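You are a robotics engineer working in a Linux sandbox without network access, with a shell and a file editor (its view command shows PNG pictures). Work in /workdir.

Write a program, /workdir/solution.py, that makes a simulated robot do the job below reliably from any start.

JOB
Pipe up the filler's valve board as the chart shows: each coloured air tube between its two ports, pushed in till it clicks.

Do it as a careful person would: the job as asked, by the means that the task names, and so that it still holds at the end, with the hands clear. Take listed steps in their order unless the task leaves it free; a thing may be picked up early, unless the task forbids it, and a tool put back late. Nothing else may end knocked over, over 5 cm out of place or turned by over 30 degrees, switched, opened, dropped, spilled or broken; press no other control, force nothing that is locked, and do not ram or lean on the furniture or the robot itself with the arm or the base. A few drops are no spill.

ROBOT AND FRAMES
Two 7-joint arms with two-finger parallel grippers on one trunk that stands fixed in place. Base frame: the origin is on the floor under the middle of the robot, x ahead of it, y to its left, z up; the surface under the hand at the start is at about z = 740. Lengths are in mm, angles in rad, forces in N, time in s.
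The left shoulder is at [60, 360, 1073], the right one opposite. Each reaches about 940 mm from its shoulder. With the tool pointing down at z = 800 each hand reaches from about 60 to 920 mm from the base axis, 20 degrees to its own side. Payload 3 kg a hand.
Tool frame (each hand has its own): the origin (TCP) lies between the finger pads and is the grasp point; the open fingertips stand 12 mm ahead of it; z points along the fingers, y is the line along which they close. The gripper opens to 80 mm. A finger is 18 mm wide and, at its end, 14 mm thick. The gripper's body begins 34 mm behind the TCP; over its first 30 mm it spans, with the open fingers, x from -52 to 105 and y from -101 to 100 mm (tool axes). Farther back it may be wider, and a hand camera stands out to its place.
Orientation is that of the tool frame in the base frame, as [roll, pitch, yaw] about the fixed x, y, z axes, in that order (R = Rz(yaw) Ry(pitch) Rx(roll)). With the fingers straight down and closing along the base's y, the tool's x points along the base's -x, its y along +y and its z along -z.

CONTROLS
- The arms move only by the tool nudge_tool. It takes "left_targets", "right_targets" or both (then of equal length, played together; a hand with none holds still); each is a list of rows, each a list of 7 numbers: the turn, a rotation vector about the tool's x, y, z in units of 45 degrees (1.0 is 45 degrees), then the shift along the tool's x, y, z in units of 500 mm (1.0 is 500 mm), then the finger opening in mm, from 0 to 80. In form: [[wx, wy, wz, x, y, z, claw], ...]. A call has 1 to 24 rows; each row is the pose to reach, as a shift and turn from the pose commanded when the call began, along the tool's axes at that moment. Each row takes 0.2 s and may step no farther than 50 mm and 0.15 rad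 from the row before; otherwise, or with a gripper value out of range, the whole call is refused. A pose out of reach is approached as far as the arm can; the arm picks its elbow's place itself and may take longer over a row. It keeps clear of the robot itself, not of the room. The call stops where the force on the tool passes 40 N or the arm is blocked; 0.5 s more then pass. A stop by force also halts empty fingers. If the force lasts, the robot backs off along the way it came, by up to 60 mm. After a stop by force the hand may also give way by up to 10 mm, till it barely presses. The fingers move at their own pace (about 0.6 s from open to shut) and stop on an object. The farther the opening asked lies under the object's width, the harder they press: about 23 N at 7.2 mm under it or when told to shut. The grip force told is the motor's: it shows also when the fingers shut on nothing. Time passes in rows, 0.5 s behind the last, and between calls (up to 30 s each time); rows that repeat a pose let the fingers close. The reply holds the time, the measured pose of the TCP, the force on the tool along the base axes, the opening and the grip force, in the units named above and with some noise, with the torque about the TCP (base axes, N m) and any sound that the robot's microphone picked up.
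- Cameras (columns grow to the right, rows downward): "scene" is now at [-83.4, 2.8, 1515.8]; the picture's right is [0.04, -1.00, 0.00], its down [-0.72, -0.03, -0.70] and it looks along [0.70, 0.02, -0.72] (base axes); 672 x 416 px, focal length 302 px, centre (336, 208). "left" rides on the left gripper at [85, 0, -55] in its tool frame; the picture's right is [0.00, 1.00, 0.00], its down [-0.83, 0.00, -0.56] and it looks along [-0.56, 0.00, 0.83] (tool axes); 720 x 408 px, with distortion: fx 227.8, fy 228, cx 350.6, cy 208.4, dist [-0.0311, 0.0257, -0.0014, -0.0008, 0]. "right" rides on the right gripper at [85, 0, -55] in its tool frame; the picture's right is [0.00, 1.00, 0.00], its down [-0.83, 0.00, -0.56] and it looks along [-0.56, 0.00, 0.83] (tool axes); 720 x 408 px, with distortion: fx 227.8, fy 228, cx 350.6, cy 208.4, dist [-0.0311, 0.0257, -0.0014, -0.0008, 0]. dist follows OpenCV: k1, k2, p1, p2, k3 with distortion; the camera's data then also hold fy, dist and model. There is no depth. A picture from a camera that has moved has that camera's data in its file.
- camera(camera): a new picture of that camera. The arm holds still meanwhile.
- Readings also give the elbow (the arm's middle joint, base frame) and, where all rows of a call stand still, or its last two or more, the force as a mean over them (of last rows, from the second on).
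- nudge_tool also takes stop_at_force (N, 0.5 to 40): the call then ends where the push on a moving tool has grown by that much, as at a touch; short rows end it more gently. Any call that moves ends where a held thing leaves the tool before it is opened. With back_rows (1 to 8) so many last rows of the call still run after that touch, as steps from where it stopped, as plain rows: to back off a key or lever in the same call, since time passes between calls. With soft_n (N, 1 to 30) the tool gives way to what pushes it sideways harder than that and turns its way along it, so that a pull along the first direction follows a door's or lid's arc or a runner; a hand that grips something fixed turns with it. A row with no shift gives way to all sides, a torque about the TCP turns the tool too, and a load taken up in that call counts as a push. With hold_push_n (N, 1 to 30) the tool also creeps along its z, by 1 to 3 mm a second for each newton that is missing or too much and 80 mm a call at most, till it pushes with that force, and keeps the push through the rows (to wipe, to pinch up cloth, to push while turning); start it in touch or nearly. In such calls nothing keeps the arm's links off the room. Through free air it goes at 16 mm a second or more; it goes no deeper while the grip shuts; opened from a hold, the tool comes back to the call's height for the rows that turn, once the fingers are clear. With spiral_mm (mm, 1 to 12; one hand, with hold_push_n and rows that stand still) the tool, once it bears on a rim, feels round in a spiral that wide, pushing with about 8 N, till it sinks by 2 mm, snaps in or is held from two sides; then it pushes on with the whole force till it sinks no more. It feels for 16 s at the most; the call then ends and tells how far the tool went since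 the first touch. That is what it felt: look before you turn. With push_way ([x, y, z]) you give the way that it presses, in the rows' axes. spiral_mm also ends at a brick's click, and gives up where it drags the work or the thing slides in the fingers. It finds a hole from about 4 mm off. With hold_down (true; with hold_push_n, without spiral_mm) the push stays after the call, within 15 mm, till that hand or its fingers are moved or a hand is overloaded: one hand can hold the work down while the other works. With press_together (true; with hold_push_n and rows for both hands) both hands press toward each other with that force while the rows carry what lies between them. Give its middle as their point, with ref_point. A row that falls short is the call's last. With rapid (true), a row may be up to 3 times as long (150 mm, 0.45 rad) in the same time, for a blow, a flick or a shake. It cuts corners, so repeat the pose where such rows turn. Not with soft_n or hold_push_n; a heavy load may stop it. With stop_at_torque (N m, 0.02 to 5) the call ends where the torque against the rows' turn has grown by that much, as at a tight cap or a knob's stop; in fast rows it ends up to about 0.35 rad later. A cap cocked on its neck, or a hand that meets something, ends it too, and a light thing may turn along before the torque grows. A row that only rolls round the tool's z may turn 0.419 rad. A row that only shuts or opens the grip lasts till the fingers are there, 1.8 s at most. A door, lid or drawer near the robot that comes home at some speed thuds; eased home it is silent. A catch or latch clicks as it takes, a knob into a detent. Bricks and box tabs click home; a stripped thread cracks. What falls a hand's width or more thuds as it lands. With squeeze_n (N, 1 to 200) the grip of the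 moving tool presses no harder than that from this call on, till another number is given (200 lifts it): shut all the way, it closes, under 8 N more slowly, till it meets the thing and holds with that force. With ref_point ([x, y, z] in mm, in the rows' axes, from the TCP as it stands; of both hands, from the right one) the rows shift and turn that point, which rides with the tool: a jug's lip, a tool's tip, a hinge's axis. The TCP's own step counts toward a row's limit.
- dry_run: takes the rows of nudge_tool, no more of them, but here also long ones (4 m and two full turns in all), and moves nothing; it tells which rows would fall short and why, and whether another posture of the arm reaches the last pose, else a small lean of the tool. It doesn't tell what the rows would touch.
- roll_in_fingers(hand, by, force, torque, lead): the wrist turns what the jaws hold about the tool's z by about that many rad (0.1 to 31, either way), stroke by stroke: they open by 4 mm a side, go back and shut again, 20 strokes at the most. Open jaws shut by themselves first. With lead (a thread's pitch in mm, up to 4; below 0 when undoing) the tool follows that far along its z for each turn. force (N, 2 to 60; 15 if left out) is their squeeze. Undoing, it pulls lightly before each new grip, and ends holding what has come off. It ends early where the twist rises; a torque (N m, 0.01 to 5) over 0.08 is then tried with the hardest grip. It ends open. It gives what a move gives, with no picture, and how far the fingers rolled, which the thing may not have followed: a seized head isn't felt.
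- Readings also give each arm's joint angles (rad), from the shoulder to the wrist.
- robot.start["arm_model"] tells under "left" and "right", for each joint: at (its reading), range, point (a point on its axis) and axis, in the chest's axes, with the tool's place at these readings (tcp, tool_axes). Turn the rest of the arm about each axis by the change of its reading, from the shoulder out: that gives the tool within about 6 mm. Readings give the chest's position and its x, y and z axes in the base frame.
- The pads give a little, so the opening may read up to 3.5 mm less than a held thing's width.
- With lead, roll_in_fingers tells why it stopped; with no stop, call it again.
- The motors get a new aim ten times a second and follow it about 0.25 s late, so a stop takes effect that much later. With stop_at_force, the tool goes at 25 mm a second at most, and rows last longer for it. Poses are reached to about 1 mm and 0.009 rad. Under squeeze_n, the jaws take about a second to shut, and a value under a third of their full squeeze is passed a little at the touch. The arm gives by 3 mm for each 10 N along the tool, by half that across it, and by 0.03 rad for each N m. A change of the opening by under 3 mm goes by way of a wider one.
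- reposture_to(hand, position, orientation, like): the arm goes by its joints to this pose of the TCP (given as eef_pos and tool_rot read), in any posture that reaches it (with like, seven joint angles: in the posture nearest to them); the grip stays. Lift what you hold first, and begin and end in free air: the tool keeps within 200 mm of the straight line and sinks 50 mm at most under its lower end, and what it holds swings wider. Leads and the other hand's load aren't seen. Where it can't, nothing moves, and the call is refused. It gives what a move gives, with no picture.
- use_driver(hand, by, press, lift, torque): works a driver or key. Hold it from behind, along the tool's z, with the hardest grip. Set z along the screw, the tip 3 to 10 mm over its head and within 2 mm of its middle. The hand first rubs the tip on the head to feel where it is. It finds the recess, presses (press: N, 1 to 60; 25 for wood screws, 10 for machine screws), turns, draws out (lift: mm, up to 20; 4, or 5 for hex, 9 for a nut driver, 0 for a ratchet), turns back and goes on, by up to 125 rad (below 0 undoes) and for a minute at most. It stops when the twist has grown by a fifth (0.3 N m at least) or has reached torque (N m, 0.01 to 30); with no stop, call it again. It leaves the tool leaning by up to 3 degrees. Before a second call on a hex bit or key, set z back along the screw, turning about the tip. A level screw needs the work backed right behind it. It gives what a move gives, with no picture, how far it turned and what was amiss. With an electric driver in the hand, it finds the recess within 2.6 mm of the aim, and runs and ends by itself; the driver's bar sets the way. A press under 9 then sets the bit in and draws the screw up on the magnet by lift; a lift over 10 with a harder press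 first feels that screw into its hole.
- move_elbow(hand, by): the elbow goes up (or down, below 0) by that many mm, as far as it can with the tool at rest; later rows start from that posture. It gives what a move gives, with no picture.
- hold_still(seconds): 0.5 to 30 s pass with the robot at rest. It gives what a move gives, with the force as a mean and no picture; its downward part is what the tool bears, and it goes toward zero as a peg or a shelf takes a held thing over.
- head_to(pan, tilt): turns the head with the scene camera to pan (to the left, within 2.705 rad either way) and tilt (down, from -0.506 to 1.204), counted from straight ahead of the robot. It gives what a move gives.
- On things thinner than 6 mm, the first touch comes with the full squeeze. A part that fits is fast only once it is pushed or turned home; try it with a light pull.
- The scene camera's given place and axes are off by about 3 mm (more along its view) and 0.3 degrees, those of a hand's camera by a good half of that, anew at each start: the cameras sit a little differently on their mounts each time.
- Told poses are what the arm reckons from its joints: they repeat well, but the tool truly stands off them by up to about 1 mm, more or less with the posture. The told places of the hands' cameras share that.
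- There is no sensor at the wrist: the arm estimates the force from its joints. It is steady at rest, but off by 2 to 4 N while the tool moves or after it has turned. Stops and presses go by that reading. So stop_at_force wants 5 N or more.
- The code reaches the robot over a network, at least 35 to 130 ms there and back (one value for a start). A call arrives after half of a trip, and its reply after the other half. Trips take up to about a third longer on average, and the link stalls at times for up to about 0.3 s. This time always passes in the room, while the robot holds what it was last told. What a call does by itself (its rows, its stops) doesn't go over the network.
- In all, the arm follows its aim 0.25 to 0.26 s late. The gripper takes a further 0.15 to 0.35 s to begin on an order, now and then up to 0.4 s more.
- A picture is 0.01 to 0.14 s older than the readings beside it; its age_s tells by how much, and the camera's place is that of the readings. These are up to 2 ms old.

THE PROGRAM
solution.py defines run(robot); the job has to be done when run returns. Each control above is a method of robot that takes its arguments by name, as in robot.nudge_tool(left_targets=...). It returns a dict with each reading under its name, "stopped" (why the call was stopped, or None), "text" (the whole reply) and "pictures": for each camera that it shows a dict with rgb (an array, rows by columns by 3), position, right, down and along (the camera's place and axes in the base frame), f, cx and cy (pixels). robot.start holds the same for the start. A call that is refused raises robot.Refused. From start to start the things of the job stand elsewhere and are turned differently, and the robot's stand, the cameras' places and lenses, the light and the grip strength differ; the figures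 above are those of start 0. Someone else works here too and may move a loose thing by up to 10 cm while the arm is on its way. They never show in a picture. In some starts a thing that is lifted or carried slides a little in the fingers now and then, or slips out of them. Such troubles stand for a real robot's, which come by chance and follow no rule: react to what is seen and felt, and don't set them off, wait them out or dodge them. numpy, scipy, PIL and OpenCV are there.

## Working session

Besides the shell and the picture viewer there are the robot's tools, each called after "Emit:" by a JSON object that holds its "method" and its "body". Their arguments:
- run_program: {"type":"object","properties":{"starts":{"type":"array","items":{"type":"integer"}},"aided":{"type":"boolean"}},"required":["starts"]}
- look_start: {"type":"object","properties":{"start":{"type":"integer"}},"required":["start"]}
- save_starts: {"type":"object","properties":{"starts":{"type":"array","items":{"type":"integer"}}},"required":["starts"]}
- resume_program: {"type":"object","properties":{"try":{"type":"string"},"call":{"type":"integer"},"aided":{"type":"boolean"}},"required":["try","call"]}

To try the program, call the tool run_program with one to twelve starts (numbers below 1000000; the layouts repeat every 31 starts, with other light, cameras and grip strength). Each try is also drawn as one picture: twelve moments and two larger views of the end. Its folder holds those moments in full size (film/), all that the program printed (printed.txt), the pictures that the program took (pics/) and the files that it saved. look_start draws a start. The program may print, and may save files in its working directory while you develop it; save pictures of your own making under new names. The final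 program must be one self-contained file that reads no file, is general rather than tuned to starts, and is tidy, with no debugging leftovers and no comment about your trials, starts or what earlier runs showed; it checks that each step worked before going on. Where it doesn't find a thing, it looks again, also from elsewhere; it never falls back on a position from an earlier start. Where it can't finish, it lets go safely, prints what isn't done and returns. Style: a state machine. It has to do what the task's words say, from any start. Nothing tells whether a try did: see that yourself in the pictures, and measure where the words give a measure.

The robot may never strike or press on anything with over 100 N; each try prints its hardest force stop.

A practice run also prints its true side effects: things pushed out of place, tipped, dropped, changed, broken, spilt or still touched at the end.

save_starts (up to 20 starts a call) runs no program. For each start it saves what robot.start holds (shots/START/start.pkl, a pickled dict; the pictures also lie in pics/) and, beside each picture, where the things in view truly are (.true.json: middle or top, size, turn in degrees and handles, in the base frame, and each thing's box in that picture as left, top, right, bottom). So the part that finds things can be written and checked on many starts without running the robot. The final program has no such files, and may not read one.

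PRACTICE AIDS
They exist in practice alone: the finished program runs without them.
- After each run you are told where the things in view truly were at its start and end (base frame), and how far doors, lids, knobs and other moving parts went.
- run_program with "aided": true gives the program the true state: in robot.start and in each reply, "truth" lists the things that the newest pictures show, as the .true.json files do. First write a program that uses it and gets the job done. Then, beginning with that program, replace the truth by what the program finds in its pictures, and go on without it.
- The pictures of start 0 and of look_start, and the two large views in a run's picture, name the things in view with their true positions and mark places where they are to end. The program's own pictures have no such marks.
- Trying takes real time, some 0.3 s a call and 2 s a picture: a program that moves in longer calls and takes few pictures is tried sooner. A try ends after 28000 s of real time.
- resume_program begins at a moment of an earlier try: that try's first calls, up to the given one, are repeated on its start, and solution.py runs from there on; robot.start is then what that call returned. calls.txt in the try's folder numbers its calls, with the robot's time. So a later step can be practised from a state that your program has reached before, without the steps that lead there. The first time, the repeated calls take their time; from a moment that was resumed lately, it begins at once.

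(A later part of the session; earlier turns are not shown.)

```bash
cd /workdir && ls && cat build.sh && wc -l src/*.py && cat src/1_head.py
```

```text
__pycache__
base.py
boards.pkl
build.sh
dev.py
draw.py
e.py
ed.py
hook.py
keep
land.py
lib.py
m.py
pics
rep.py
runs
shots
sim.py
solution.py
src
start0
sv.py
t.py
t10.py
t2.py
t3.py
t4.py
t5.py
t6.py
t7.py
t8.py
t9.py
v
#!/bin/sh
cd /workdir
if [ "$1" = final ]; then cat src/*.py > solution.py; else cat src/*.py draw.py hook.py > solution.py; fi
python3 -m py_compile solution.py
  125 src/1_head.py
  190 src/2_arm.py
  280 src/3_view.py
  208 src/4_survey.py
  269 src/5_plan.py
  336 src/6_job.py
 1408 total
"""Pipes up the valve board: each coloured air tube between the two ports that the chart names.

Only the hand cameras are used. Lengths are in mm, angles in degrees. A hand's attitude is its
heading (the level direction in which its camera stands out) and its tilt (how far the fingers
lean that way from straight down). A plug is held with its stem pointing along the heading.
"""
from collections import Counter
from dataclasses import dataclass, replace
from functools import cached_property, lru_cache, wraps
from itertools import combinations, product

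import cv2
import numpy as np
from scipy import ndimage
from scipy.optimize import least_squares
from scipy.spatial import cKDTree
from scipy.spatial.transform import Rotation

TABLE = 740.0
UP = np.array([0.0, 0.0, 1.0])
TRAVEL_HEIGHT = TABLE + 170
ELBOW = 3

# A plug is a brass ferrule, a coloured sleeve and a steel stem; its place is the sleeve's middle.
SLEEVE_RADIUS = 7.5
SLEEVE_HALF = 13.0
FERRULE_RADIUS = 5.0
PLUG_HALF = 23.0
TUBE_RADIUS = 3.0
TUBE_LENGTHS = {"blue": 460, "orange": 460, "yellow": 380, "green": 400, "black": 340}

# Hue and saturation of the colours, the most vivid first, in a picture divided by the table's colour.
HUES = {"orange": (14, 0.61), "yellow": (50, 0.63), "blue": (-147, 0.65), "green": (138, 0.40)}
COLOURS = (*HUES, "black")
WHITE = 249

# The board's build, in its own axes: x into the ports, y to the left, z up from the table.
PORTS = {"R": 320, "A": 245, "B": 175, "1": 76, "2": 38, "3": 0, "4": -38, "5": -76,
         "C": -153, "D": -209}
PORT_HEIGHT = 39.0
BLOCKS = np.array([
    [[4, 299, 0], [62, 341, 72]], [[11, 305, 72], [41, 335, 105]],
    [[4, 155, 0], [62, 265, 72]], [[21, 128, 30], [39, 155, 48]],
    [[4, -99, 0], [66, 99, 72]], [[16, -91, 72], [48, 91, 94]],
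    [[4, -228, 0], [62, -134, 66]], [[19, -252, 30], [37, -228, 48]],
    *[[[-1, y - 11, 28], [4, y + 11, 50]] for y in PORTS.values()]])
CHART_FOOT = 66
CLICKS = {"snap", "click"}

GRIP_TILT = 20.0
GRIP_BEHIND, GRIP_ABOVE = 3.5, 8.3
FINGERTIP_EDGE = np.array([-9.0, 0.0, 12.0])
FINGERTIP_GAP = 1.7


class Trouble(Exception):
    """A step did not go as planned."""


def remembered(method):
    """Makes a method of one argument keep its results in the instance."""
    @wraps(method)
    def recall(self, key):
        results = vars(self).setdefault(f"known_{method.__name__}", {})
        if key not in results:
            results[key] = method(self, key)
        return results[key]
    return recall


def level(heading):
    """The level unit vector of a heading."""
    angle = np.radians(heading)
    return np.stack([np.cos(angle), np.sin(angle), 0 * angle], axis=-1)


def heading_of(vector):
    return float(np.degrees(np.arctan2(vector[1], vector[0])))


def wrapped(angle, around=0.0):
    """The same angle, within half a turn of another."""
    return (angle - around + 180) % 360 - 180 + around


def unit(vectors):
    return vectors / np.linalg.norm(vectors, axis=-1, keepdims=True)


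def ramp(values, zero, one):
    """A step that rises evenly from 0 at one value to 1 at another."""
    return np.clip((values - zero) / (one - zero), 0, 1)


def corners(box):
    return np.array(list(product(*np.transpose(box))), float)


def disc(radius):
    return cv2.getStructuringElement(cv2.MORPH_ELLIPSE, (2 * radius + 1,) * 2)


@dataclass
class Pose:
    position: np.ndarray
    heading: float
    tilt: float

    @property
    def axes(self):
        lean = Rotation.from_euler("ZY", [self.heading, -self.tilt], degrees=True)
        return lean.as_matrix() @ np.diag([1.0, -1.0, -1.0])

    def shifted(self, by):
        return replace(self, position=self.position + by)

    def at_height(self, z):
        return self.shifted((z - self.position[2]) * UP)

    def toward(self, other, share):
        return Pose(self.position + share * (other.position - self.position),
                    self.heading + share * (other.heading - self.heading),
                    self.tilt + share * (other.tilt - self.tilt))
```

```bash
cd /workdir && ls src && cat src/2_*.py
```

```text
1_head.py
2_arm.py
3_view.py
4_survey.py
5_plan.py
6_job.py
class Arm:
    """One arm: its kinematics, its moves and its camera."""

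    def __init__(self, robot, name):
        self.robot, self.name = robot, name
        self.side = 1 if name == "left" else -1
        self.reply = robot.start
        self.model = {key: np.array(value) for key, value in robot.start["arm_model"][name].items()}
        self.chest = np.array(robot.start["chest position"])
        self.pose = Pose(self.read("eef_pos"), 180.0 * self.side, 0.0)
        self.axes = self.measured_axes()
        self.opening = 80.0
        self.mount_error = np.zeros(6)
        self.sounds = set()

    def call(self, control, **arguments):
        """Calls one of the robot's controls and notes what was heard meanwhile."""
        reply = getattr(self.robot, control)(**arguments)
        for line in reply["text"].splitlines():
            if line.startswith("heard:"):
                self.sounds.update(line.replace(",", " ").split()[1:])
        return reply

    def read(self, reading):
        return np.array(self.reply[f"{self.name}_{reading}"], float)

    def measured_axes(self):
        return Rotation.from_euler("xyz", self.read("tool_rot")).as_matrix()

    def look(self):
        picture = self.call("camera", camera=self.name)["pictures"][self.name]
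        fingers = [self.read("eef_pos") + corners(box) @ self.measured_axes().T
                   for box in finger_boxes(self.read("grip_width"))]
        return View(picture, self.mount_error, fingers)

    def forward(self, joints):
        """The tool's position and axes, the Jacobian and the wrist's position at these joints."""
        model = self.model
        turns = Rotation.from_rotvec(model["axis"] * (joints - model["at"])[:, None]).as_matrix()
        turn, shift, axes, points = np.eye(3), self.chest, [], []
        for step, axis, point in zip(turns, model["axis"], model["point"]):
            axes.append(turn @ axis)
            points.append(turn @ point + shift)
            shift = shift + turn @ (point - step @ point)
            turn = turn @ step
        tool = turn @ model["tcp"] + shift
        jacobian = np.vstack([np.cross(axes, tool - points).T / 300, np.transpose(axes)])
        return tool, turn @ model["tool_axes"].T, jacobian, points[5]

    def posture(self, pose):
        """Joints for a pose, with the elbow up and clear of their limits; None if out of reach."""
        bearing = -self.side * heading_of(pose.position - self.chest - self.model["point"][0])
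        joints = np.radians([bearing, 30, 0, 115, 0, 40, bearing + self.side * pose.heading - 180])
        low, high = self.model["range"].T + [[0.25], [-0.25]]
        low[ELBOW], high[ELBOW] = low[ELBOW] + 0.45, high[ELBOW] + 0.1
        centring = np.array([0, 0, 1e-4, 0, 1e-4, 0, 0])
        goal = pose.axes
        for _ in range(40):
            position, axes, jacobian, _ = self.forward(joints)
            miss = np.r_[(pose.position - position) / 300, cv2.Rodrigues(goal @ axes.T)[0][:, 0]]
            excess = joints - np.clip(joints, low, high)
            barrier = 0.1 * (excess != 0)
            step = np.linalg.solve(jacobian.T @ jacobian + np.diag(centring + barrier + 3e-4),
                                   jacobian.T @ miss - centring * joints - barrier * excess)
            joints = joints + step / max(1, np.abs(step).max() / 0.4)
            if np.abs(step).max() < 2e-3:
                break
        natural = abs(joints[2]) < 1.4 and abs(joints[4]) < 1.4
        return joints if natural and np.linalg.norm(miss) < 0.005 else None

    def stretch(self, position):
        """How far out from the shoulder a position lies."""
        return np.linalg.norm((position - self.chest - self.model["point"][0])[:2])

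    def try_travel(self, goal, slack=40.0, splits=3):
        """Moves by the joints, at most slack off the straight way; tells whether the hand got there."""
        joints = self.posture(goal)
        if joints is None:
            return self.try_glide(goal)
        halfway = self.pose.toward(goal, 0.5)
        position, axes, _, _ = self.forward((self.read("joint angles") + joints) / 2)
        stray = np.linalg.norm(position - halfway.position) + 70 * np.linalg.norm(axes - halfway.axes)
        if stray > slack and splits and self.posture(halfway) is not None:
            if not self.try_travel(halfway, slack, splits - 1) and self.reply["stopped"]:
                return False
            return self.try_travel(goal, slack, splits - 1)
        try:
            self.reply = self.call(
                "reposture_to", hand=self.name, position=goal.position.tolist(), like=joints.tolist(),
                orientation=Rotation.from_matrix(goal.axes).as_euler("xyz").tolist())
        except self.robot.Refused:
            return self.try_glide(goal)
        return self.arrived(goal)

    def travel(self, goal, slack=40.0):
        self.insist(self.try_travel(goal, slack))

    def try_glide(self, goal, step=30.0, rest=0, **options):
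        """Moves in a straight line, by step mm a row; tells whether the hand got there."""
        start = self.pose
        turn = np.hypot(goal.heading - start.heading, goal.tilt - start.tilt)
        count = int(max(np.linalg.norm(goal.position - start.position) / step, turn / 6)) + 1
        way = [start.toward(goal, (i + 1) / count) for i in range(count)] + [goal] * rest
        while way:
            part, way = way[:24], way[24:]
            rows = [[*Rotation.from_matrix(self.axes.T @ pose.axes).as_rotvec() / (np.pi / 4),
                     *self.axes.T @ (pose.position - self.pose.position) / 500, self.opening]
                    for pose in part]
            self.reply = self.call("nudge_tool", **{f"{self.name}_targets": rows}, **options)
            if not self.arrived(part[-1], "hold_push_n" in options):
                return False
        return True

    def glide(self, goal, step=30.0, rest=0, **options):
        self.insist(self.try_glide(goal, step, rest, **options))

    def insist(self, arrived):
        if not arrived:
            raise Trouble(f"the {self.name} hand fell short: {self.reply['stopped'] or 'out of reach'}")

    def arrived(self, goal, yielded=False):
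        """Notes the pose now commanded: the goal or, after a stop, where the hand stands."""
        position = self.read("eef_pos")
        if not (yielded or self.reply["stopped"] or np.linalg.norm(position - goal.position) > 12):
            self.pose, self.axes = goal, goal.axes
            return True
        self.axes = self.measured_axes()
        joints = np.degrees(self.read("joint angles"))
        wound = self.side * (180 + joints[6] + joints[4] - joints[2] - joints[0])
        self.pose = Pose(position, wrapped(heading_of(self.axes[:, 0]), wound),
                         float(np.degrees(np.arcsin(self.axes[2, 0]))))
        return False

    def grip(self, opening):
        """Sets the fingers and tells the width at which they come to rest."""
        self.opening = float(opening)
        self.try_glide(self.pose, rest=2)
        for _ in range(3):
            if abs(self.read("grip_width") - opening) < 1 or self.read("finger_force") > 8 > opening:
                break
            self.try_glide(self.pose, rest=1)
        return float(self.read("grip_width"))

    def rise(self, height=TRAVEL_HEIGHT):
        if self.pose.position[2] < height - 1:
            self.glide(self.pose.at_height(height))

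    def park(self):
        home = Pose(np.array([420.0, 440.0 * self.side, TABLE + 320]), 120.0 * self.side, 0.0)
        if np.linalg.norm(self.pose.position - home.position) > 5:
            self.rise()
            self.travel(home, slack=80)


def finger_boxes(opening):
    """Boxes round the fingers, in tool axes."""
    gap = opening / 2
    parts = [(9, 0, 14, -8, 12), (10, 5, 20, -20, -8), (11, 5, 27, -36, -20)]
    return [np.sort([[-x, side * (gap + inner), back], [x, side * (gap + outer), front]], axis=0)
            for x, inner, outer, back, front in parts for side in (1, -1)]


@lru_cache
def hand_points(opening):
    """Points all over the fingers, the gripper's body and its camera, in tool axes."""
    body = np.array([[[-13, -86, -45], [13, 86, -34]], [[-20, -103, -66], [20, 103, -45]],
                     [[-32, -103, -80], [32, 103, -66]], [[-52, -17, -83], [-27, 17, -44]],
                     [[32, -8, -80], [72, 8, -64]], [[72, -12, -85], [88, 12, -52]],
                     [[86, -12, -85], [110, 12, -46]]])
    parts = [(box, 4) for box in finger_boxes(opening)] + [(box, 11) for box in body]
    return np.array([point for box, pitch in parts for point in product(
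        *[np.linspace(low, high, int((high - low) / pitch) + 2) for low, high in box.T])])


def grip_pose(centre, heading):
    """The hand's pose for holding a level plug."""
    return Pose(centre - GRIP_BEHIND * level(heading) + GRIP_ABOVE * UP, heading, GRIP_TILT)


def pinch_pose(spot, heading):
    """The hand's pose, fingers straight down, for pinching a tube that lies on the table."""
    return Pose(np.array([spot[0], spot[1], TABLE + FINGERTIP_GAP + FINGERTIP_EDGE[2]]), heading, 0.0)


def fingertip_pose(spot, heading, tilt):
    """The hand's pose with the fingertips' rear edge just over a spot on the table."""
    pose = Pose(np.array([spot[0], spot[1], TABLE + FINGERTIP_GAP]), heading, tilt)
    return pose.shifted(-pose.axes @ FINGERTIP_EDGE)
```

```bash
cd /workdir && cat src/3_view.py src/4_survey.py
```

```text
def hue_and_saturation(image):
    red, green, blue = np.moveaxis(image, -1, 0)
    a, b = red - (green + blue) / 2, 0.866 * (green - blue)
    return np.degrees(np.arctan2(b, a)), np.hypot(a, b) / np.maximum(image.max(axis=-1), 0.4)


class View:
    """A hand camera's picture with its geometry."""

    def __init__(self, picture, mount_error, fingers=()):
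        self.picture, self.fingers = picture, fingers
        told = np.array([picture["right"], picture["down"], picture["along"]], float)
        self.position = picture["position"] + mount_error[:3] @ told
        self.axes = Rotation.from_rotvec(mount_error[3:], degrees=True).as_matrix() @ told
        self.focal = np.array([picture["f"], picture.get("fy", picture["f"])])
        self.centre = np.array([picture["cx"], picture["cy"]])
        self.distortion = np.array(picture.get("dist", np.zeros(5)), float)
        self.rgb = picture["rgb"]

    def project(self, points):
        local = (points - self.position) @ self.axes.T
        x, y = np.moveaxis(np.clip(local[..., :2] / np.maximum(local[..., 2:], 1), -3, 3), -1, 0)
        k1, k2, p1, p2, k3 = self.distortion
        r2 = x * x + y * y
        gain = 1 + r2 * (k1 + r2 * (k2 + r2 * k3)) + 2 * (p1 * y + p2 * x)
        return np.stack([x * gain + p2 * r2, y * gain + p1 * r2], axis=-1) * self.focal + self.centre

    def on_plane(self, pixels, point, normal):
        """Where the rays through some pixels meet a plane."""
        flat = (np.reshape(pixels, (-1, 1, 2)) - self.centre) / self.focal
        flat = cv2.undistortPoints(flat, np.eye(3), self.distortion)[:, 0]
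        rays = np.c_[flat, np.ones(len(flat))] @ self.axes
        return self.position + rays * ((point - self.position) @ normal / (rays @ normal))[:, None]

    def sample(self, image, points, outside=0.0):
        """An image's values where a 2-D array of points shows."""
        return cv2.remap(image, self.project(points).astype(np.float32), None, cv2.INTER_LINEAR,
                         borderValue=(outside,) * 3)

    def visible(self, solids=()):
        """1 where neither the hand nor one of the given convex solids is in the way, else 0."""
        mask = np.ones(self.rgb.shape[:2], np.uint8)
        mask[-26:] = 0
        for solid in (*self.fingers, *solids):
            if ((solid - self.position) @ self.axes[2]).max() > 1:
                cv2.fillConvexPoly(mask, cv2.convexHull(self.outline(solid)), 0)
        return cv2.erode(mask, np.ones((3, 3))).astype(np.float32)

    @cached_property
    def beside_hand(self):
        return self.visible()

    def outline(self, solid):
        """Pixels along the lines between a solid's corners, as far as they are near the picture."""
        share = np.linspace(0, 1, 12)[:, None, None, None]
        pixels = self.project(share * solid + (1 - share) * solid[:, None]).reshape(-1, 2)
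        return np.round(np.clip(pixels, -60, np.add(self.rgb.shape[1::-1], 60))).astype(np.int32)

    def table_colour(self):
        """The colour of the bare table; its tint is taken from where it is not overexposed."""
        pixels = cv2.resize(self.rgb, None, fx=0.2, fy=0.2, interpolation=cv2.INTER_AREA)
        rows, columns = np.indices(pixels.shape[:2]).reshape(2, -1)
        spots = self.on_plane(np.c_[columns, rows] * 5.0 + 2, TABLE * UP, UP)
        ahead = (spots - self.position) @ self.axes[2] > 0
        on_table = ahead & (np.abs(spots[:, 0] - 540) < 200) & (np.abs(spots[:, 1] - 20) < 360)
        pixels = pixels.reshape(-1, 3)[on_table if on_table.sum() > 50 else ahead] + 1.0
        peaks = pixels.max(axis=1)
        sound = pixels[peaks <= max(WHITE - 5, np.percentile(peaks, 15))]
        return np.median(sound / sound[:, 2:], axis=0) * np.percentile(pixels[:, 2], 60)

    @cached_property
    def relative(self):
        """The picture, smoothed and divided by the table's colour, with overexposure made good."""
        relative = self.rgb / self.table_colour().astype(np.float32)
        for channel in (1, 0):
            clipped = self.rgb[..., channel] >= WHITE
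            relative[clipped, channel] = relative[clipped, channel:channel + 2].max(axis=1)
        return cv2.GaussianBlur(relative, (0, 0), 0.6)

    @cached_property
    def tones(self):
        return hue_and_saturation(self.relative)

    @remembered
    def likeness(self, colour):
        """For each pixel, from 0 to 1, how much it has one of the tubes' colours."""
        hue, saturation = self.tones
        if colour in HUES:
            wanted, full = HUES[colour]
            width = 12 if colour in ("orange", "yellow") else 28
            alike = np.clip(3 - 2.5 * np.abs(wrapped(hue - wanted)) / width, 0, 1)
            return alike * np.clip(saturation / full, 0, 1)
        light = np.minimum(self.relative.max(axis=-1), 1.1)
        size = int(np.clip(32 * self.focal[0] / (self.position[2] - TABLE), 15, 91))
        around = cv2.morphologyEx(light, cv2.MORPH_CLOSE, np.ones((size, size)))
        dark = ramp(light / np.maximum(around, 0.65), 0.84, 0.44)
        red, green, blue = np.moveaxis(cv2.GaussianBlur(self.relative, (0, 0), 0.7), -1, 0)
        cooler_than_shadow = ramp((blue - red) / np.maximum(light, 0.35), -0.08, -0.02)
        neutral = ramp((green - red) / np.maximum(light, 0.35), 0.2, 0.1)
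        return dark * cooler_than_shadow * neutral * ramp(saturation, 0.36, 0.26)


@dataclass
class Board:
    """The valve board's place: its origin lies at the table's level under port 3."""
    origin: np.ndarray
    heading: float

    @property
    def axes(self):
        return np.array([level(self.heading), level(self.heading + 90), UP])

    def to_base(self, points):
        return self.origin + np.asarray(points, float) @ self.axes

    def to_local(self, points):
        return (points - self.origin) @ self.axes.T

    def port(self, name):
        return self.to_base([0, PORTS[name], PORT_HEIGHT])

    def pose(self, x, y, z, heading, tilt):
        return Pose(self.to_base([x, y, z]), self.heading + heading, tilt)

    def seat(self, name):
        """The place of a plug that is home in a port."""
        return self.port(name) - (SLEEVE_HALF + 1) * self.axes[0]


def find_board(view):
    """Finds the row of blue port rings by its spacing."""
    blue = cv2.GaussianBlur(view.likeness("blue"), (0, 0), 1.5)
    _, _, stats, middles = cv2.connectedComponentsWithStats((blue > 0.4).astype(np.uint8))
    ring_sized = (stats[:, 4] > 8) & (stats[:, 2:4].max(axis=1) < 30)
    if ring_sized.sum() < 7:
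        return None
    rings = view.on_plane(middles[ring_sized], (TABLE + PORT_HEIGHT) * UP, UP)
    best, found = 7.0, None
    for heading in np.arange(-30, 30.1, 0.5):
        row = np.outer(list(PORTS.values()), level(heading + 90))
        gaps = np.linalg.norm(rings[:, None, None] + row[:, None] - rings, axis=-1).min(axis=-1)
        scores = np.exp(-gaps ** 2 / 70).sum(axis=1)
        if scores.max() > best:
            best, found = scores.max(), Board(rings[scores.argmax()] - PORT_HEIGHT * UP, heading)
    return found


def find_ring(view, board, name):
    """The pixel of the middle of a port's blue ring, or None where it does not show whole."""
    across, upward = np.meshgrid(*[np.arange(-20, 20.1, 0.25)] * 2)
    patch = board.port(name) + across[..., None] * board.axes[1] + upward[..., None] * UP
    radius = np.hypot(across, upward)[32:-32, 32:-32]
    ring = cv2.GaussianBlur(((radius > 3.6) & (radius < 8.2)).astype(np.float32), (0, 0), 3)
    match = cv2.matchTemplate(view.sample(view.likeness("blue"), patch), ring, cv2.TM_CCOEFF_NORMED)
    row, column = np.unravel_index(match.argmax(), match.shape)
    around = patch[row + 12:row + 85, column + 12:column + 85]
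    if match.max() < 0.75 or view.sample(view.beside_hand, around).mean() < 0.97:
        return None
    return view.project(around[36, 36])


def fit_board(board, sightings):
    """Fits the board's place and the cameras' mounting errors to (hand, picture, port, pixel) items."""
    hands = sorted({sighting[0] for sighting in sightings})
    spread = np.array([1.5, 1.5, 2.5, 0.2, 0.2, 0.2])

    def unpack(values):
        return Board(values[:3], values[3]), dict(zip(hands, values[4:].reshape(-1, 6) * spread))

    def misses(values):
        trial, errors = unpack(values)
        seen = [View(picture, errors[hand]).project(trial.port(name)) - pixel
                for hand, picture, name, pixel in sightings]
        return np.r_[np.ravel(seen), values[4:]]

    first = np.r_[board.origin, board.heading, np.zeros(6 * len(hands))]
    return unpack(least_squares(misses, first, loss="soft_l1", max_nfev=15).x)


def read_chart(view, board):
    """Reads which two ports each colour joins, from the order of the lines that leave the ports."""
    image = cv2.GaussianBlur(np.float32(view.rgb / view.table_colour()), (0, 0), 0.6)
    paper = cv2.morphologyEx(image, cv2.MORPH_CLOSE, np.ones((1, 13)))
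    printed = image / np.maximum(paper, 0.05)
    hue, saturation = hue_and_saturation(printed)
    ink = (printed.min(axis=-1) < 0.68) & (paper.min(axis=-1) > 0.8)
    votes = Counter()
    for row in range(len(ink)):
        runs, count = ndimage.label(ink[row])
        if count < len(PORTS):
            continue
        middles = np.ravel(ndimage.center_of_mass(ink[row], runs, range(1, count + 1)))
        spots = board.to_local(view.on_plane(np.c_[middles, np.full(count, row)],
                                             board.to_base([CHART_FOOT + 40, 0, 0]), board.axes[0]))
        lines = []
        for (_, y, z), column in sorted(zip(spots.tolist(), np.round(middles).astype(int)),
                                        key=lambda line: -line[0][1]):
            if PORTS["D"] < y < PORTS["R"] and z > 0:
                nearest = min(HUES, key=lambda name: abs(wrapped(hue[row, column] - HUES[name][0])))
                lines.append(nearest if saturation[row, column] > 0.17 else "black")
        if sorted(lines) == sorted(2 * COLOURS):
            votes[tuple(lines)] += 1
    for lines, count in votes.most_common(1):
        if count >= 4 and count > 0.7 * sum(votes.values()):
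            return {colour: [port for port, line in zip(PORTS, lines) if line == colour]
                    for colour in COLOURS}
    return None


@dataclass
class Plug:
    colour: str
    centre: np.ndarray
    heading: float
    score: float = 0.0


def sleeve_probes(view, centres, axes):
    """Points just inside and just outside the outlines of sleeves, with their weights."""
    rays = centres - view.position
    sideways = unit(np.cross(axes, rays))
    frames = np.stack([axes, sideways, np.cross(axes, sideways)], axis=1)
    pixel = np.clip(np.linalg.norm(rays[0]) / view.focal[0], 0.7, 1.5)
    stem_is_far = np.sum(axes * rays) > 0
    rims = {1: SLEEVE_RADIUS, -1: FERRULE_RADIUS} if stem_is_far else {1: -SLEEVE_RADIUS, -1: SLEEVE_RADIUS}
    probes = []
    for margin, inside, sign in product((1.0, 2.4), (1, -1), (1, -1)):
        shrink = inside * margin * pixel
        probes += [(along, sign * (SLEEVE_RADIUS - shrink), 0, inside * 0.6 / 28)
                   for along in np.linspace(-10, 10, 7)]
        probes += [(sign * (SLEEVE_HALF - shrink), rims[sign] * np.sin(angle),
                    rims[sign] * np.cos(angle), inside * 0.4 / 16)
                   for angle in (-0.7, -0.45, 0.45, 0.7)]
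    probes = np.array(probes)
    return centres[:, None] + probes[:, :3] @ frames, probes[:, 3]


def sleeve_scores(view, colour, centres, axes):
    """How well sleeves at these places, lying along these axes, match the picture (at best 1)."""
    points, weights = sleeve_probes(view, centres, axes)
    return view.sample(view.likeness(colour), points) @ weights


def fit_plug(view, guess, spans, stiffness=0.01):
    """Fits a level plug to the picture. Spans: the search along it, across it and in heading."""
    frame = np.array([level(guess.heading), level(guess.heading + 90)])
    steps = np.array(list(product(*[np.linspace(-1, 1, 7) if span else [0] for span in spans])))
    best = np.zeros(3)
    for scale in (1, 0.5, 0.25, 0.1):
        shares = best + scale * steps
        changes = shares * spans
        centres, headings = guess.centre + changes[:, :2] @ frame, guess.heading + changes[:, 2]
        scores = sleeve_scores(view, guess.colour, centres, level(headings))
        i = np.argmax(scores - stiffness * np.sum(shares ** 2, axis=1))
        best = shares[i]
    return Plug(guess.colour, centres[i], headings[i], scores[i])


def tail_evidence(view, plug):
    """How plainly a brass ferrule, and how plainly a tube, show behind a plug."""
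    back = -level(plug.heading)
    ferrule = plug.centre + np.outer([16, 18, 20], back)
    fan = -level(plug.heading + np.arange(-50, 51, 5.0))
    tube = plug.centre + PLUG_HALF * back - UP + np.array([8, 14, 20])[:, None, None] * fan
    return np.array([np.sort(view.sample(view.likeness("yellow"), ferrule[None])[0])[1:].mean(),
                     view.sample(view.likeness(plug.colour), tube).mean(axis=0).max()])


def lying_plug(view, colour, spot):
    """The plug that lies on the table at about this spot, or None."""
    headings = np.arange(0, 180, 10.0)
    scores = sleeve_scores(view, colour, np.tile(spot, (len(headings), 1)), level(headings))
    both_ways = [fit_plug(view, Plug(colour, spot, headings[scores.argmax()] - turn), (7, 3, 18))
                 for turn in (0, 180)]
    turned, plug = sorted(both_ways, key=lambda plug: tail_evidence(view, plug).sum())
    ferrule, tube = tail_evidence(view, plug)
    plain = plug.score > 0.4 and ferrule > 0.25 and ferrule + tube > tail_evidence(view, turned).sum() + 0.2
    return plug if plain else None


class Survey:
    """A map of the table before the board, one cell to the mm, made from several views."""

    CORNER = np.array([-540, -460])
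    SHAPE = (660, 960)
    CLUTTER_HEIGHT = 150
    x, y = np.broadcast_arrays(np.arange(SHAPE[0], dtype=np.float32)[:, None] + int(CORNER[0]),
                               np.arange(SHAPE[1], dtype=np.float32) + int(CORNER[1]))

    def __init__(self, board, views, in_ports):
        self.board, self.views, self.in_ports = board, views, dict(in_ports)
        self.hidden = {port for port in in_ports if not self.shows_plug(port)}
        self.solids = [*BLOCKS, *[np.array([[-40, PORTS[port] - 9, 30], [0, PORTS[port] + 9, 48]])
                                  for port in self.in_ports]]
        self.source, layers = self.stitch()
        self.bare = (self.source >= 0) & (layers.pop("unlike table") < 0.5)
        self.right_edge, self.left_edge = self.free_strip()
        self.masks = self.tube_masks(layers)
        self.thick = {colour: cv2.morphologyEx(mask, cv2.MORPH_OPEN, disc(5))
                      for colour, mask in self.masks.items()}
        self.plugs = {colour: self.find_lying(colour) for colour in COLOURS}

    def to_base(self, cells, height):
        flat = (np.asarray(cells) + self.CORNER) @ self.board.axes[:2]
        return flat + [*self.board.origin[:2], TABLE + height]

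    def lookup(self, layer, points):
        cells = np.round(self.board.to_local(points)[..., :2] - self.CORNER).astype(int)
        cells = np.clip(cells, 0, np.subtract(self.SHAPE, 1))
        return layer[cells[..., 0], cells[..., 1]]

    def views_of(self, spot, length, width):
        """The two nearest views that show a patch round a spot whole; else the nearest of all."""
        patch = spot + corners([[-length, -width, 0], [length, width, 0]]) @ self.board.axes / 2
        views = sorted(self.views, key=lambda view: np.linalg.norm(view.position - spot))
        whole = [view for view in views if view.sample(view.beside_hand, patch[None]).min() > 0.5]
        return whole[:2] or views[:1]

    def shows_plug(self, port):
        """Whether a plug that clicked into this port is seen there."""
        seat = self.board.seat(port)
        view = self.views_of(seat, 32, 10)[0]
        plug = fit_plug(view, Plug(self.in_ports[port], seat, self.board.heading), (5, 2, 0))
        ferrule, tube = tail_evidence(view, plug)
        return plug.score > 0.25 and ferrule > 0.25 or plug.score > 0.1 and min(ferrule, tube) > 0.5

    def stitch(self):
        """For each cell, the nearest view that shows it, and what that view shows there."""
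        solids = [self.board.to_base(corners(box)) for box in self.solids]
        points = self.to_base(np.moveaxis(np.indices(np.floor_divide(self.SHAPE, 4)), 0, -1) * 4 + 1.5, 5.0)
        nearest, source = np.full(self.SHAPE, np.inf, np.float32), np.full(self.SHAPE, -1, np.int8)
        layers = {name: np.zeros(self.SHAPE, np.float32) for name in (*COLOURS, "unlike table")}
        for index, view in enumerate(self.views):
            pixels = cv2.resize(np.float32(view.project(points)), self.SHAPE[::-1])
            distance = np.linalg.norm(points - view.position, axis=-1)
            coarseness = cv2.resize(np.float32(distance ** 3 / (view.position[2] - TABLE) ** 2), self.SHAPE[::-1])
            shown = cv2.remap(view.visible(solids), pixels, None, cv2.INTER_LINEAR) > 0.9
            better = shown & (coarseness < nearest)
            nearest[better], source[better] = coarseness[better], index
            images = {colour: view.likeness(colour) for colour in COLOURS}
            images["unlike table"] = np.float32((view.tones[1] > 0.14) | (view.relative[..., 1] < 0.45))
            for name, image in images.items():
                layers[name][better] = cv2.remap(image, pixels, None, cv2.INTER_LINEAR)[better]
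        return source, layers

    def free_strip(self):
        """How far to the right and to the left the table is free of other things."""
        other = np.uint8((self.source >= 0) & ~self.bare & (self.x > -420) & (self.x < 0))
        other = cv2.morphologyEx(other, cv2.MORPH_OPEN, np.ones((20, 5)))
        taken = self.y[0, other.sum(axis=0) > 130]
        return (max(taken[taken < PORTS["D"] - 60], default=self.y.min()),
                min(taken[taken > PORTS["R"] + 60], default=self.y.max()))

    def tube_masks(self, layers):
        """Where each tube lies. Beside other things, where shadows fall, black has to be deep."""
        inside = (self.y > self.right_edge + 3) & (self.y < self.left_edge - 3) & (self.x < 45)
        masks = {colour: without_specks((layers[colour] > 0.42) & inside) for colour in HUES}
        shaded = (cv2.dilate(sum(masks.values()), disc(8)) > 0) | (self.x > 5)
        deep = cv2.morphologyEx(np.uint8(layers["black"] > 0.7), cv2.MORPH_OPEN, disc(2)) > 0
        masks["black"] = without_specks(((layers["black"] > 0.4) & ~shaded | deep) & inside)
        return masks

    def find_lying(self, colour):
        _, _, stats, middles = cv2.connectedComponentsWithStats(self.thick[colour])
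        plugs = []
        for middle in middles[1:][stats[1:, 4] > 120]:
            spot = self.to_base(middle[::-1], SLEEVE_RADIUS)
            fits = (lying_plug(view, colour, spot) for view in self.views_of(spot, 28, 28))
            plug = next(filter(None, fits), None)
            if plug and all(np.linalg.norm(plug.centre - other.centre) > 12 for other in plugs):
                plugs.append(plug)
        seen_in = set(self.ends_in(colour)) - self.hidden
        return sorted(plugs, key=lambda plug: -plug.score)[:2 - len(seen_in)]

    def fallen_out(self):
        """The ports whose plugs do not show in them, but on the table."""
        return {port for colour in COLOURS for port in self.ends_in(colour)
                if port in self.hidden and len(self.plugs[colour] + self.ends_in(colour)) > 2}

    def ends_in(self, colour):
        return [port for port in self.in_ports if self.in_ports[port] == colour]

    @remembered
    def tube_points(self, colour):
        """Points along a tube's thin part, about 10 mm apart, each with the tube's heading there."""
        thin = self.masks[colour] & ~cv2.dilate(self.thick[colour], disc(12))
        cells = np.argwhere(without_specks(thin))
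        _, firsts = np.unique(cells // 10, axis=0, return_index=True)
        points = []
        for cell in cells[firsts]:
            near = cells[np.linalg.norm(cells - cell, axis=1) < 13]
            if len(near) > 70:
                sizes, ways = np.linalg.eigh(np.cov(near.T))
                point = self.to_base(near.mean(axis=0), TUBE_RADIUS)
                if sizes[1] > 5 * sizes[0] and all(np.linalg.norm(point - p) > 6 for p, _ in points):
                    points.append((point, heading_of(ways[:, 1]) + self.board.heading))
        return points

    @remembered
    def lying_over(self, colour):
        """The tubes that part this one in the map; where two part each other, the duller is on top."""
        count, labels = cv2.connectedComponents(self.masks[colour])
        pieces = [np.argwhere(labels == label)[::3] for label in range(1, count)]
        covers = {other: cv2.dilate(self.masks[other], disc(12 if other == "black" else 4)) for other in COLOURS}
        found = set()
        for one, another in combinations(pieces, 2):
            gaps, nearest = cKDTree(another).query(one)
            if gaps.min() < 70:
                gap = self.to_base(np.linspace(one[gaps.argmin()], another[nearest[gaps.argmin()]], 21), 0)
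                found |= {other for other, cover in covers.items() if self.lookup(cover, gap).any()}
        return [other for other in sorted(found - {colour})
                if COLOURS.index(other) > COLOURS.index(colour) or colour not in self.lying_over(other)]

    def gap(self, colour, point):
        """How far a point is from a tube."""
        cells = np.argwhere(self.masks[colour]) + self.CORNER
        return np.linalg.norm(cells - self.board.to_local(point)[:2], axis=1).min(initial=np.inf)

    def reach_from_board(self, colour):
        """How far the farthest part of a tube lies from the board."""
        depths = -self.x[self.masks[colour] > 0]
        return np.percentile(depths, 90) if len(depths) else np.inf

    @cached_property
    def fixed_heights(self):
        """The height of all that the hand must not touch, with a margin."""
        heights = np.float32(np.maximum(self.x - CHART_FOOT, 0) * 4)
        heights[(self.y < self.right_edge) | (self.y > self.left_edge)] = self.CLUTTER_HEIGHT
        for low, high in self.solids:
            (x0, y0), (x1, y1) = low[:2] - self.CORNER, high[:2] - self.CORNER + 1
            heights[x0:x1, y0:y1] = np.maximum(heights[x0:x1, y0:y1], high[2] + 3)
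        return cv2.dilate(heights, disc(3))

    @cached_property
    def lasting_heights(self):
        """The same, with the fitted tubes."""
        heights = np.maximum(self.fixed_heights, 20 * np.uint8(self.fitted_tubes))
        for port in self.in_ports:
            raised = (self.x > -100) & (np.abs(self.y - PORTS[port]) < 6)
            heights[raised] = np.maximum(heights[raised], PORT_HEIGHT)
        return heights

    @cached_property
    def heights(self):
        """The same, with all tubes and their plugs."""
        heights = self.lasting_heights
        for colour in COLOURS:
            heights = np.maximum(heights, self.masks[colour] * 2 * TUBE_RADIUS)
            heights = np.maximum(heights, self.thick[colour] * 2 * SLEEVE_RADIUS)
        return heights

    @cached_property
    def fitted_tubes(self):
        """Where the tubes lie that have both ends in."""
        masks = [self.masks[colour] for colour in COLOURS if len(self.ends_in(colour)) == 2]
        return sum(masks, np.zeros(self.SHAPE, np.uint8)) > 0

    def has_room(self, pose, opening, heights=None):
        """Whether the hand can come straight down to a pose."""
        points = pose.position + hand_points(opening) @ pose.axes.T
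        below = self.lookup(self.heights if heights is None else heights, points)
        return not np.any((below > 0) & (below > points[:, 2] - TABLE))

    def alone_between(self, colour, pose, opening):
        """Whether no other tube than this one would lie between the fingers."""
        gap = [(x, y, 12) for x in range(-9, 10, 3) for y in np.linspace(-opening, opening, 15) / 2]
        points = pose.position + np.array(gap) @ pose.axes.T
        return all(self.lookup(self.masks[other], points).sum() < 2 for other in COLOURS if other != colour)

    @remembered
    def clearance(self, colour):
        """For each cell, the distance to the nearest thing other than this tube."""
        free = (self.fixed_heights == 0) & (self.x > -480)
        for other in COLOURS:
            if other != colour:
                free &= self.masks[other] == 0
        return cv2.distanceTransform(np.uint8(free), cv2.DIST_L2, 3)


def without_specks(mask):
    """A mask with its pinholes shut and without its short pieces."""
    mask = cv2.morphologyEx(np.uint8(mask), cv2.MORPH_CLOSE, disc(1))
    _, labels, stats, _ = cv2.connectedComponentsWithStats(mask)
    keep = (np.hypot(stats[:, 2], stats[:, 3]) > 24) & (stats[:, 4] > 90)
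    keep[0] = False
    return np.uint8(keep[labels])
```

```bash
cd /workdir && cat src/5_plan.py
```

```text
@dataclass
class Move:
    """What a hand is to do next with a tube: where it comes down, and where it goes from there."""
    state: str
    arm: Arm
    colour: str
    pose: Pose
    opening: float
    port: str = None
    goal: Pose = None


class Planner:
    """Chooses the next move from a survey."""

    PINCH_OPENING = 18
    RAKE_DEPTH = 130

    def __init__(self, arms, chart, survey, tried):
        self.arms, self.chart, self.survey, self.tried = arms, chart, survey, tried
        self.board = survey.board

    def moves(self, patient):
        """Yields the moves to consider, the most pressing first; None stands for an impossible one."""
        survey = self.survey
        by_depth = sorted(COLOURS, key=survey.reach_from_board)
        begun = [colour for colour in by_depth if len(survey.ends_in(colour)) == 1]
        loose = [colour for colour in by_depth if not survey.ends_in(colour)]
        for colour in begun:
            yield self.pick(colour)
            if self.shifts(colour):
                yield from (self.shift(other, near=plug.centre) for plug in survey.plugs[colour]
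                            for other in loose if self.shifts(other) < 2 and survey.gap(other, plug.centre) < 35)
            if self.shifts(colour) < 3:
                yield self.shift(colour)
        trapped = [colour for colour in loose if self.is_trapped(colour)]
        yield from self.draw_out(trapped)
        if trapped and patient:
            return
        for colour in sorted(loose, key=lambda colour: bool(self.riders(colour))):
            move = self.pick(colour)
            if move:
                in_way = [other for other in self.riders(colour) if self.shifts(other) < 2]
                in_way += [other for other in loose if other not in (colour, *trapped)
                           and self.is_trapped(other, once_fitted=colour)]
                yield from map(self.shift, in_way) if in_way else [move]
            elif survey.reach_from_board(colour) < 200:
                yield self.shift(colour)
        for colour in sorted(loose, key=self.shifts):
            yield self.shift(colour) if self.shifts(colour) < 2 else self.pick(colour)
        yield from self.draw_out([colour for colour in begun + loose if not self.pick(colour)])
        yield from map(self.pick, loose)
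        yield from map(self.shift, sorted(begun + loose, key=self.shifts))

    def draw_out(self, colours):
        """Rakes one of these tubes away from the board, after clearing other tubes from its way."""
        strokes = [stroke for colour in colours for stroke in self.strokes(colour)]
        for _, move, in_way in sorted(strokes, key=lambda stroke: stroke[0]):
            for arm in sorted(self.arms, key=lambda arm: arm.stretch(move.pose.position)):
                if self.reaches(arm, move.pose) and self.reaches(arm, move.goal):
                    for other in sorted(in_way, key=self.survey.reach_from_board, reverse=True):
                        if not self.shifts(other):
                            yield self.shift(other, near=move.goal.position)
                    yield replace(move, arm=arm)

    def shifts(self, colour):
        """How often this tube was shifted since one of its plugs was last taken."""
        states = [move.state for move in reversed(self.tried) if move.colour == colour] + ["pick_up"]
        return states[:states.index("pick_up")].count("shift")

    def repeats(self, colour, pose):
        """How often a hand came down for this tube about here before."""
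        return sum(move.colour == colour and np.linalg.norm(pose.position - move.pose.position) < 15
                   for move in self.tried)

    def riders(self, colour):
        """The loose tubes that this one would lift with it."""
        return [other for other in self.survey.lying_over(colour) if not self.survey.ends_in(other)]

    def reaches(self, arm, pose):
        """Whether an arm can work at a pose, with its wrist clear of the things beside the strip."""
        joints = arm.posture(pose)
        if (joints is None or joints[ELBOW] > arm.model["range"][ELBOW, 1] - 0.24
                or arm.posture(pose.at_height(TRAVEL_HEIGHT)) is None):
            return False
        _, y, z = self.board.to_local(arm.forward(joints)[3])
        return z > 175 or y > self.survey.right_edge + 110

    def windings(self, arm, heading):
        """The ways in which an arm's wrist might be wound to a heading."""
        middle = 105 * arm.side
        nearest = wrapped(heading, middle)
        return [h for h in (nearest, nearest - 360, nearest + 360) if abs(h - middle) < 195]

    def seat_pose(self, port):
        return grip_pose(self.board.seat(port), self.board.heading)

    def closing_arm(self, colour, port):
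        """The arm that bends a tube into a plain bow when its last end goes into this port."""
        return self.arms[self.chart[colour].index(port)]

    def other_port(self, colour, port):
        return next(other for other in self.chart[colour] if other != port)

    def is_trapped(self, colour, once_fitted=None):
        """Whether the board and the fitted tubes leave a hand no room to take this tube."""
        survey = self.survey
        heights = survey.lasting_heights
        if once_fitted:
            left, right = (PORTS[port] for port in self.chart[once_fitted])
            covered = ((survey.x > -TUBE_LENGTHS[once_fitted] / 2)
                       & (survey.y > right - 25) & (survey.y < left + 25))
            heights = np.maximum(heights, 30 * np.uint8(covered))
        pinches = sum(survey.has_room(pinch_pose(point, heading + turn), self.PINCH_OPENING, heights)
                      for point, heading in survey.tube_points(colour) for turn in (0, 180))
        return pinches < 4 and not any(survey.has_room(grip_pose(plug.centre, plug.heading), 32, heights)
                                       for plug in survey.plugs[colour])

    def grip_opening(self, colour, pose, spare=0):
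        """An opening with which the fingers come down round this plug and nothing else."""
        for width in (32, 28, 24, 21):
            if (width - spare > 20 and self.survey.has_room(pose, width + spare)
                    and self.survey.alone_between(colour, pose, width + spare)):
                return width
        return None

    @remembered
    def pick(self, colour):
        """Takes a lying plug to a port."""
        ends_in, options = self.survey.ends_in(colour), []
        for plug, port, arm in product(self.survey.plugs[colour], self.chart[colour], self.arms):
            other = self.other_port(colour, port)
            visits = [(arm, self.seat_pose(port))]
            if not ends_in:
                headings = self.windings(arm, plug.heading)
                visits.append((self.closing_arm(colour, other), self.seat_pose(other)))
            elif ends_in == [other] and arm is self.closing_arm(colour, port):
                chord = wrapped(heading_of(plug.centre - self.board.port(other)), 180 * arm.side)
                headings = [wrapped(plug.heading, chord)]
            else:
                continue
            for heading in headings:
                pose = grip_pose(plug.centre, heading)
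                opening, repeats = self.grip_opening(colour, pose, spare=3), self.repeats(colour, pose)
                if opening and repeats < 2 and all(self.reaches(*at) for at in [*visits, (arm, pose)]):
                    cost = (sum(max(hand.stretch(at.position) - 550, 0) ** 2 for hand, at in visits) / 400
                            + 0.5 * abs(heading - 105 * arm.side) - 8 * opening + 200 * repeats)
                    options.append((cost, Move("pick_up", arm, colour, pose, opening, port)))
        return min(options, key=lambda option: option[0], default=(0, None))[1]

    def landing(self, colour, port, avoid=()):
        """Where the loose plug of a tube whose other end is in this port can lie free and at rest."""
        survey = self.survey
        arm = self.closing_arm(colour, self.other_port(colour, port))
        angles = np.arange(-40, 56, 2.5)
        bends = -arm.side * angles
        radii = TUBE_LENGTHS[colour] * (1 - (angles / 175) ** 2)
        spots = self.board.seat(port) - radii[:, None] * level(self.board.heading + bends)
        spots[:, 2] = TABLE + SLEEVE_RADIUS
        headings = self.board.heading + 180 * arm.side + 1.5 * bends
        room = np.min([survey.lookup(survey.clearance(colour), spots + along * level(headings))
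                       for along in (-12, 0, 8)], axis=0).clip(0, 50)
        x, y, _ = self.board.to_local(spots).T
        beside = np.minimum(y - survey.right_edge, survey.left_edge - y)
        scores = ((room + ndimage.gaussian_filter1d(room, 2.5)) / 2 - 0.15 * np.abs(angles - 15)
                  - 0.5 * np.maximum(130 - beside, 0) - 0.5 * np.maximum(-410 - x, 0)
                  - sum(np.maximum(60 - np.linalg.norm(spots - plug.centre, axis=1), 0) for plug in avoid))
        plugs = [Plug(colour, spots[i], headings[i], room[i]) for i in np.argsort(-scores)]
        return next((plug for plug in plugs if self.reaches(arm, grip_pose(plug.centre, plug.heading))), plugs[0])

    def free_spot(self, colour, point):
        """A roomy spot far from the board to which a point of a tube can be drawn or swung."""
        survey = self.survey
        tube = np.argwhere(survey.masks[colour]) + survey.CORNER
        point = self.board.to_local(point)[:2]
        far_end = tube[np.linalg.norm(tube - point, axis=1).argmax()]
        pushed = np.linalg.norm(far_end - point) - np.hypot(survey.x - far_end[0], survey.y - far_end[1])
        carried = tube[(tube - point) @ (far_end - point) < 0]
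        deepest = -390 + point[0] - carried[:, 0].min(initial=point[0] - 40)
        abreast = np.clip(0.8 * tube[:, 1].mean() + 0.2 * point[1], -110, 230)
        score = (np.minimum(survey.clearance(colour), 80) - np.maximum(pushed - 20, 0)
                 - 0.3 * np.hypot(survey.x + 320, survey.y - abreast) - 2 * np.maximum(deepest - survey.x, 0))
        return survey.to_base(np.unravel_index(score.argmax(), score.shape), SLEEVE_RADIUS)

    def shift(self, colour, near=None):
        """Pinches a tube, near a plug if it can, and lays that part down in the open."""
        survey = self.survey
        ends_in, plugs = survey.ends_in(colour), survey.plugs[colour]
        options = []
        for (point, heading), arm, turn in product(survey.tube_points(colour), self.arms, (0, 180)):
            if any(np.linalg.norm(point - self.board.seat(port)) < 150 for port in ends_in):
                continue
            to_plug = min((np.linalg.norm(plug.centre - point) for plug in plugs), default=100)
            pose = pinch_pose(point, self.windings(arm, heading + turn)[0])
            if (survey.has_room(pose, self.PINCH_OPENING + 2)
                    and survey.alone_between(colour, pose, self.PINCH_OPENING + 2)):
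                cost = (abs(to_plug - 50) + 0.3 * abs(pose.heading - 105 * arm.side)
                        + 0.3 * arm.stretch(point) + 150 * self.repeats(colour, pose)
                        + (0 if near is None else 0.7 * np.linalg.norm(point - near))
                        + (0 if survey.has_room(pose, self.PINCH_OPENING + 14) else 30)
                        - (np.linalg.norm(point - self.board.seat(ends_in[0])) if ends_in and not plugs else 0))
                options.append((cost, Move("shift", arm, colour, pose, self.PINCH_OPENING)))
        for _, move in sorted(options, key=lambda option: option[0]):
            if self.reaches(move.arm, move.pose):
                move.goal = (self.swung(colour, move.pose) if ends_in else
                             pinch_pose(self.free_spot(colour, move.pose.position), move.pose.heading))
                if self.reaches(move.arm, move.goal):
                    return move
        return None

    def swung(self, colour, pose):
        """Where a hand that pinches a half-fitted tube has to go for its loose plug to lie free."""
        port, plugs = self.survey.ends_in(colour)[0], self.survey.plugs[colour]
        landing = self.landing(colour, port, avoid=plugs)
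        seat = self.board.seat(port)
        outward = pose.position - seat
        rest = plugs[0].centre - pose.position if plugs else TUBE_LENGTHS[colour] * unit(outward) - outward
        way = unit(level(landing.heading) + unit(landing.centre - seat))
        turn = wrapped(heading_of(way) - heading_of(rest))
        return pinch_pose(landing.centre - (1.05 * np.linalg.norm(rest) + 8) * way,
                          pose.heading + np.clip(turn, -90, 90))

    def strokes(self, colour):
        """Yields ways to rake a tube with the shut fingers: cost, move and the tubes in the way."""
        survey = self.survey
        for point, along in survey.tube_points(colour):
            to_plug = min((plug.centre - point for plug in survey.plugs[colour]),
                          key=np.linalg.norm, default=60 * level(along))
            if np.linalg.norm(to_plug) < 40:
                continue
            wanted = max(0.9 * (self.RAKE_DEPTH + self.board.to_local(point)[0]), 45)
            for turn, behind, tilt in product((0, 25, -25, 60, -60), (13, 9, 6, 20, 30), (25, 38)):
                heading = self.board.heading + turn
                pose = fingertip_pose(point + behind * level(heading), heading, tilt)
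                askew = abs(wrapped(2 * (along - heading - 90))) / 2
                if askew > 50 or not survey.has_room(pose, 0):
                    continue
                length = behind + wanted / max(np.cos(np.radians(turn)), 0.8)
                goal = self.stroke_end(pose, length)
                if goal:
                    in_way = self.tubes_in_lane(point + behind * level(heading), heading, length, to_plug)
                    in_way.discard(colour)
                    cost = (abs(np.linalg.norm(to_plug) - 55) + abs(turn) + 3 * abs(behind - 13) + tilt
                            + 0.5 * askew + 100 * self.repeats(colour, pose)
                            + sum(100 + 150 * (survey.reach_from_board(other) < 110) for other in in_way))
                    yield cost, Move("rake", None, colour, pose, 0, goal=goal), in_way
                    break

    def stroke_end(self, start, length):
        """Where a stroke ends; None if the board, a fitted tube or the strip's edge is in its way."""
        survey = self.survey
        edge, back = start.position + start.axes @ FINGERTIP_EDGE, -level(start.heading)
        sweep = np.array([a * back + b * start.axes[:, 1] for a in range(0, 24, 2) for b in (-16, 0, 16)])
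        for gone in np.linspace(10, length, 8):
            spot = edge + gone * back
            pose = fingertip_pose(spot, start.heading, max(start.tilt - gone / 10, 15))
            if (survey.lookup(survey.fitted_tubes, spot + sweep).any() or self.board.to_local(spot)[0] < -420
                    or not survey.has_room(pose, 0, survey.fixed_heights)):
                return None
        return pose

    def tubes_in_lane(self, start, heading, length, to_plug):
        """The tubes that a stroke would meet, or that would leave no room for the fingers after it."""
        across = np.arange(-30, min(np.linalg.norm(to_plug), 70) + 15, 3)[:, None] * unit(to_plug)
        lane = start + across[:, None] - np.arange(0, length + 42, 3)[:, None] * level(heading)
        return {colour for colour in COLOURS if len(self.survey.ends_in(colour)) < 2
                and self.survey.lookup(self.survey.masks[colour], lane).any()}
```

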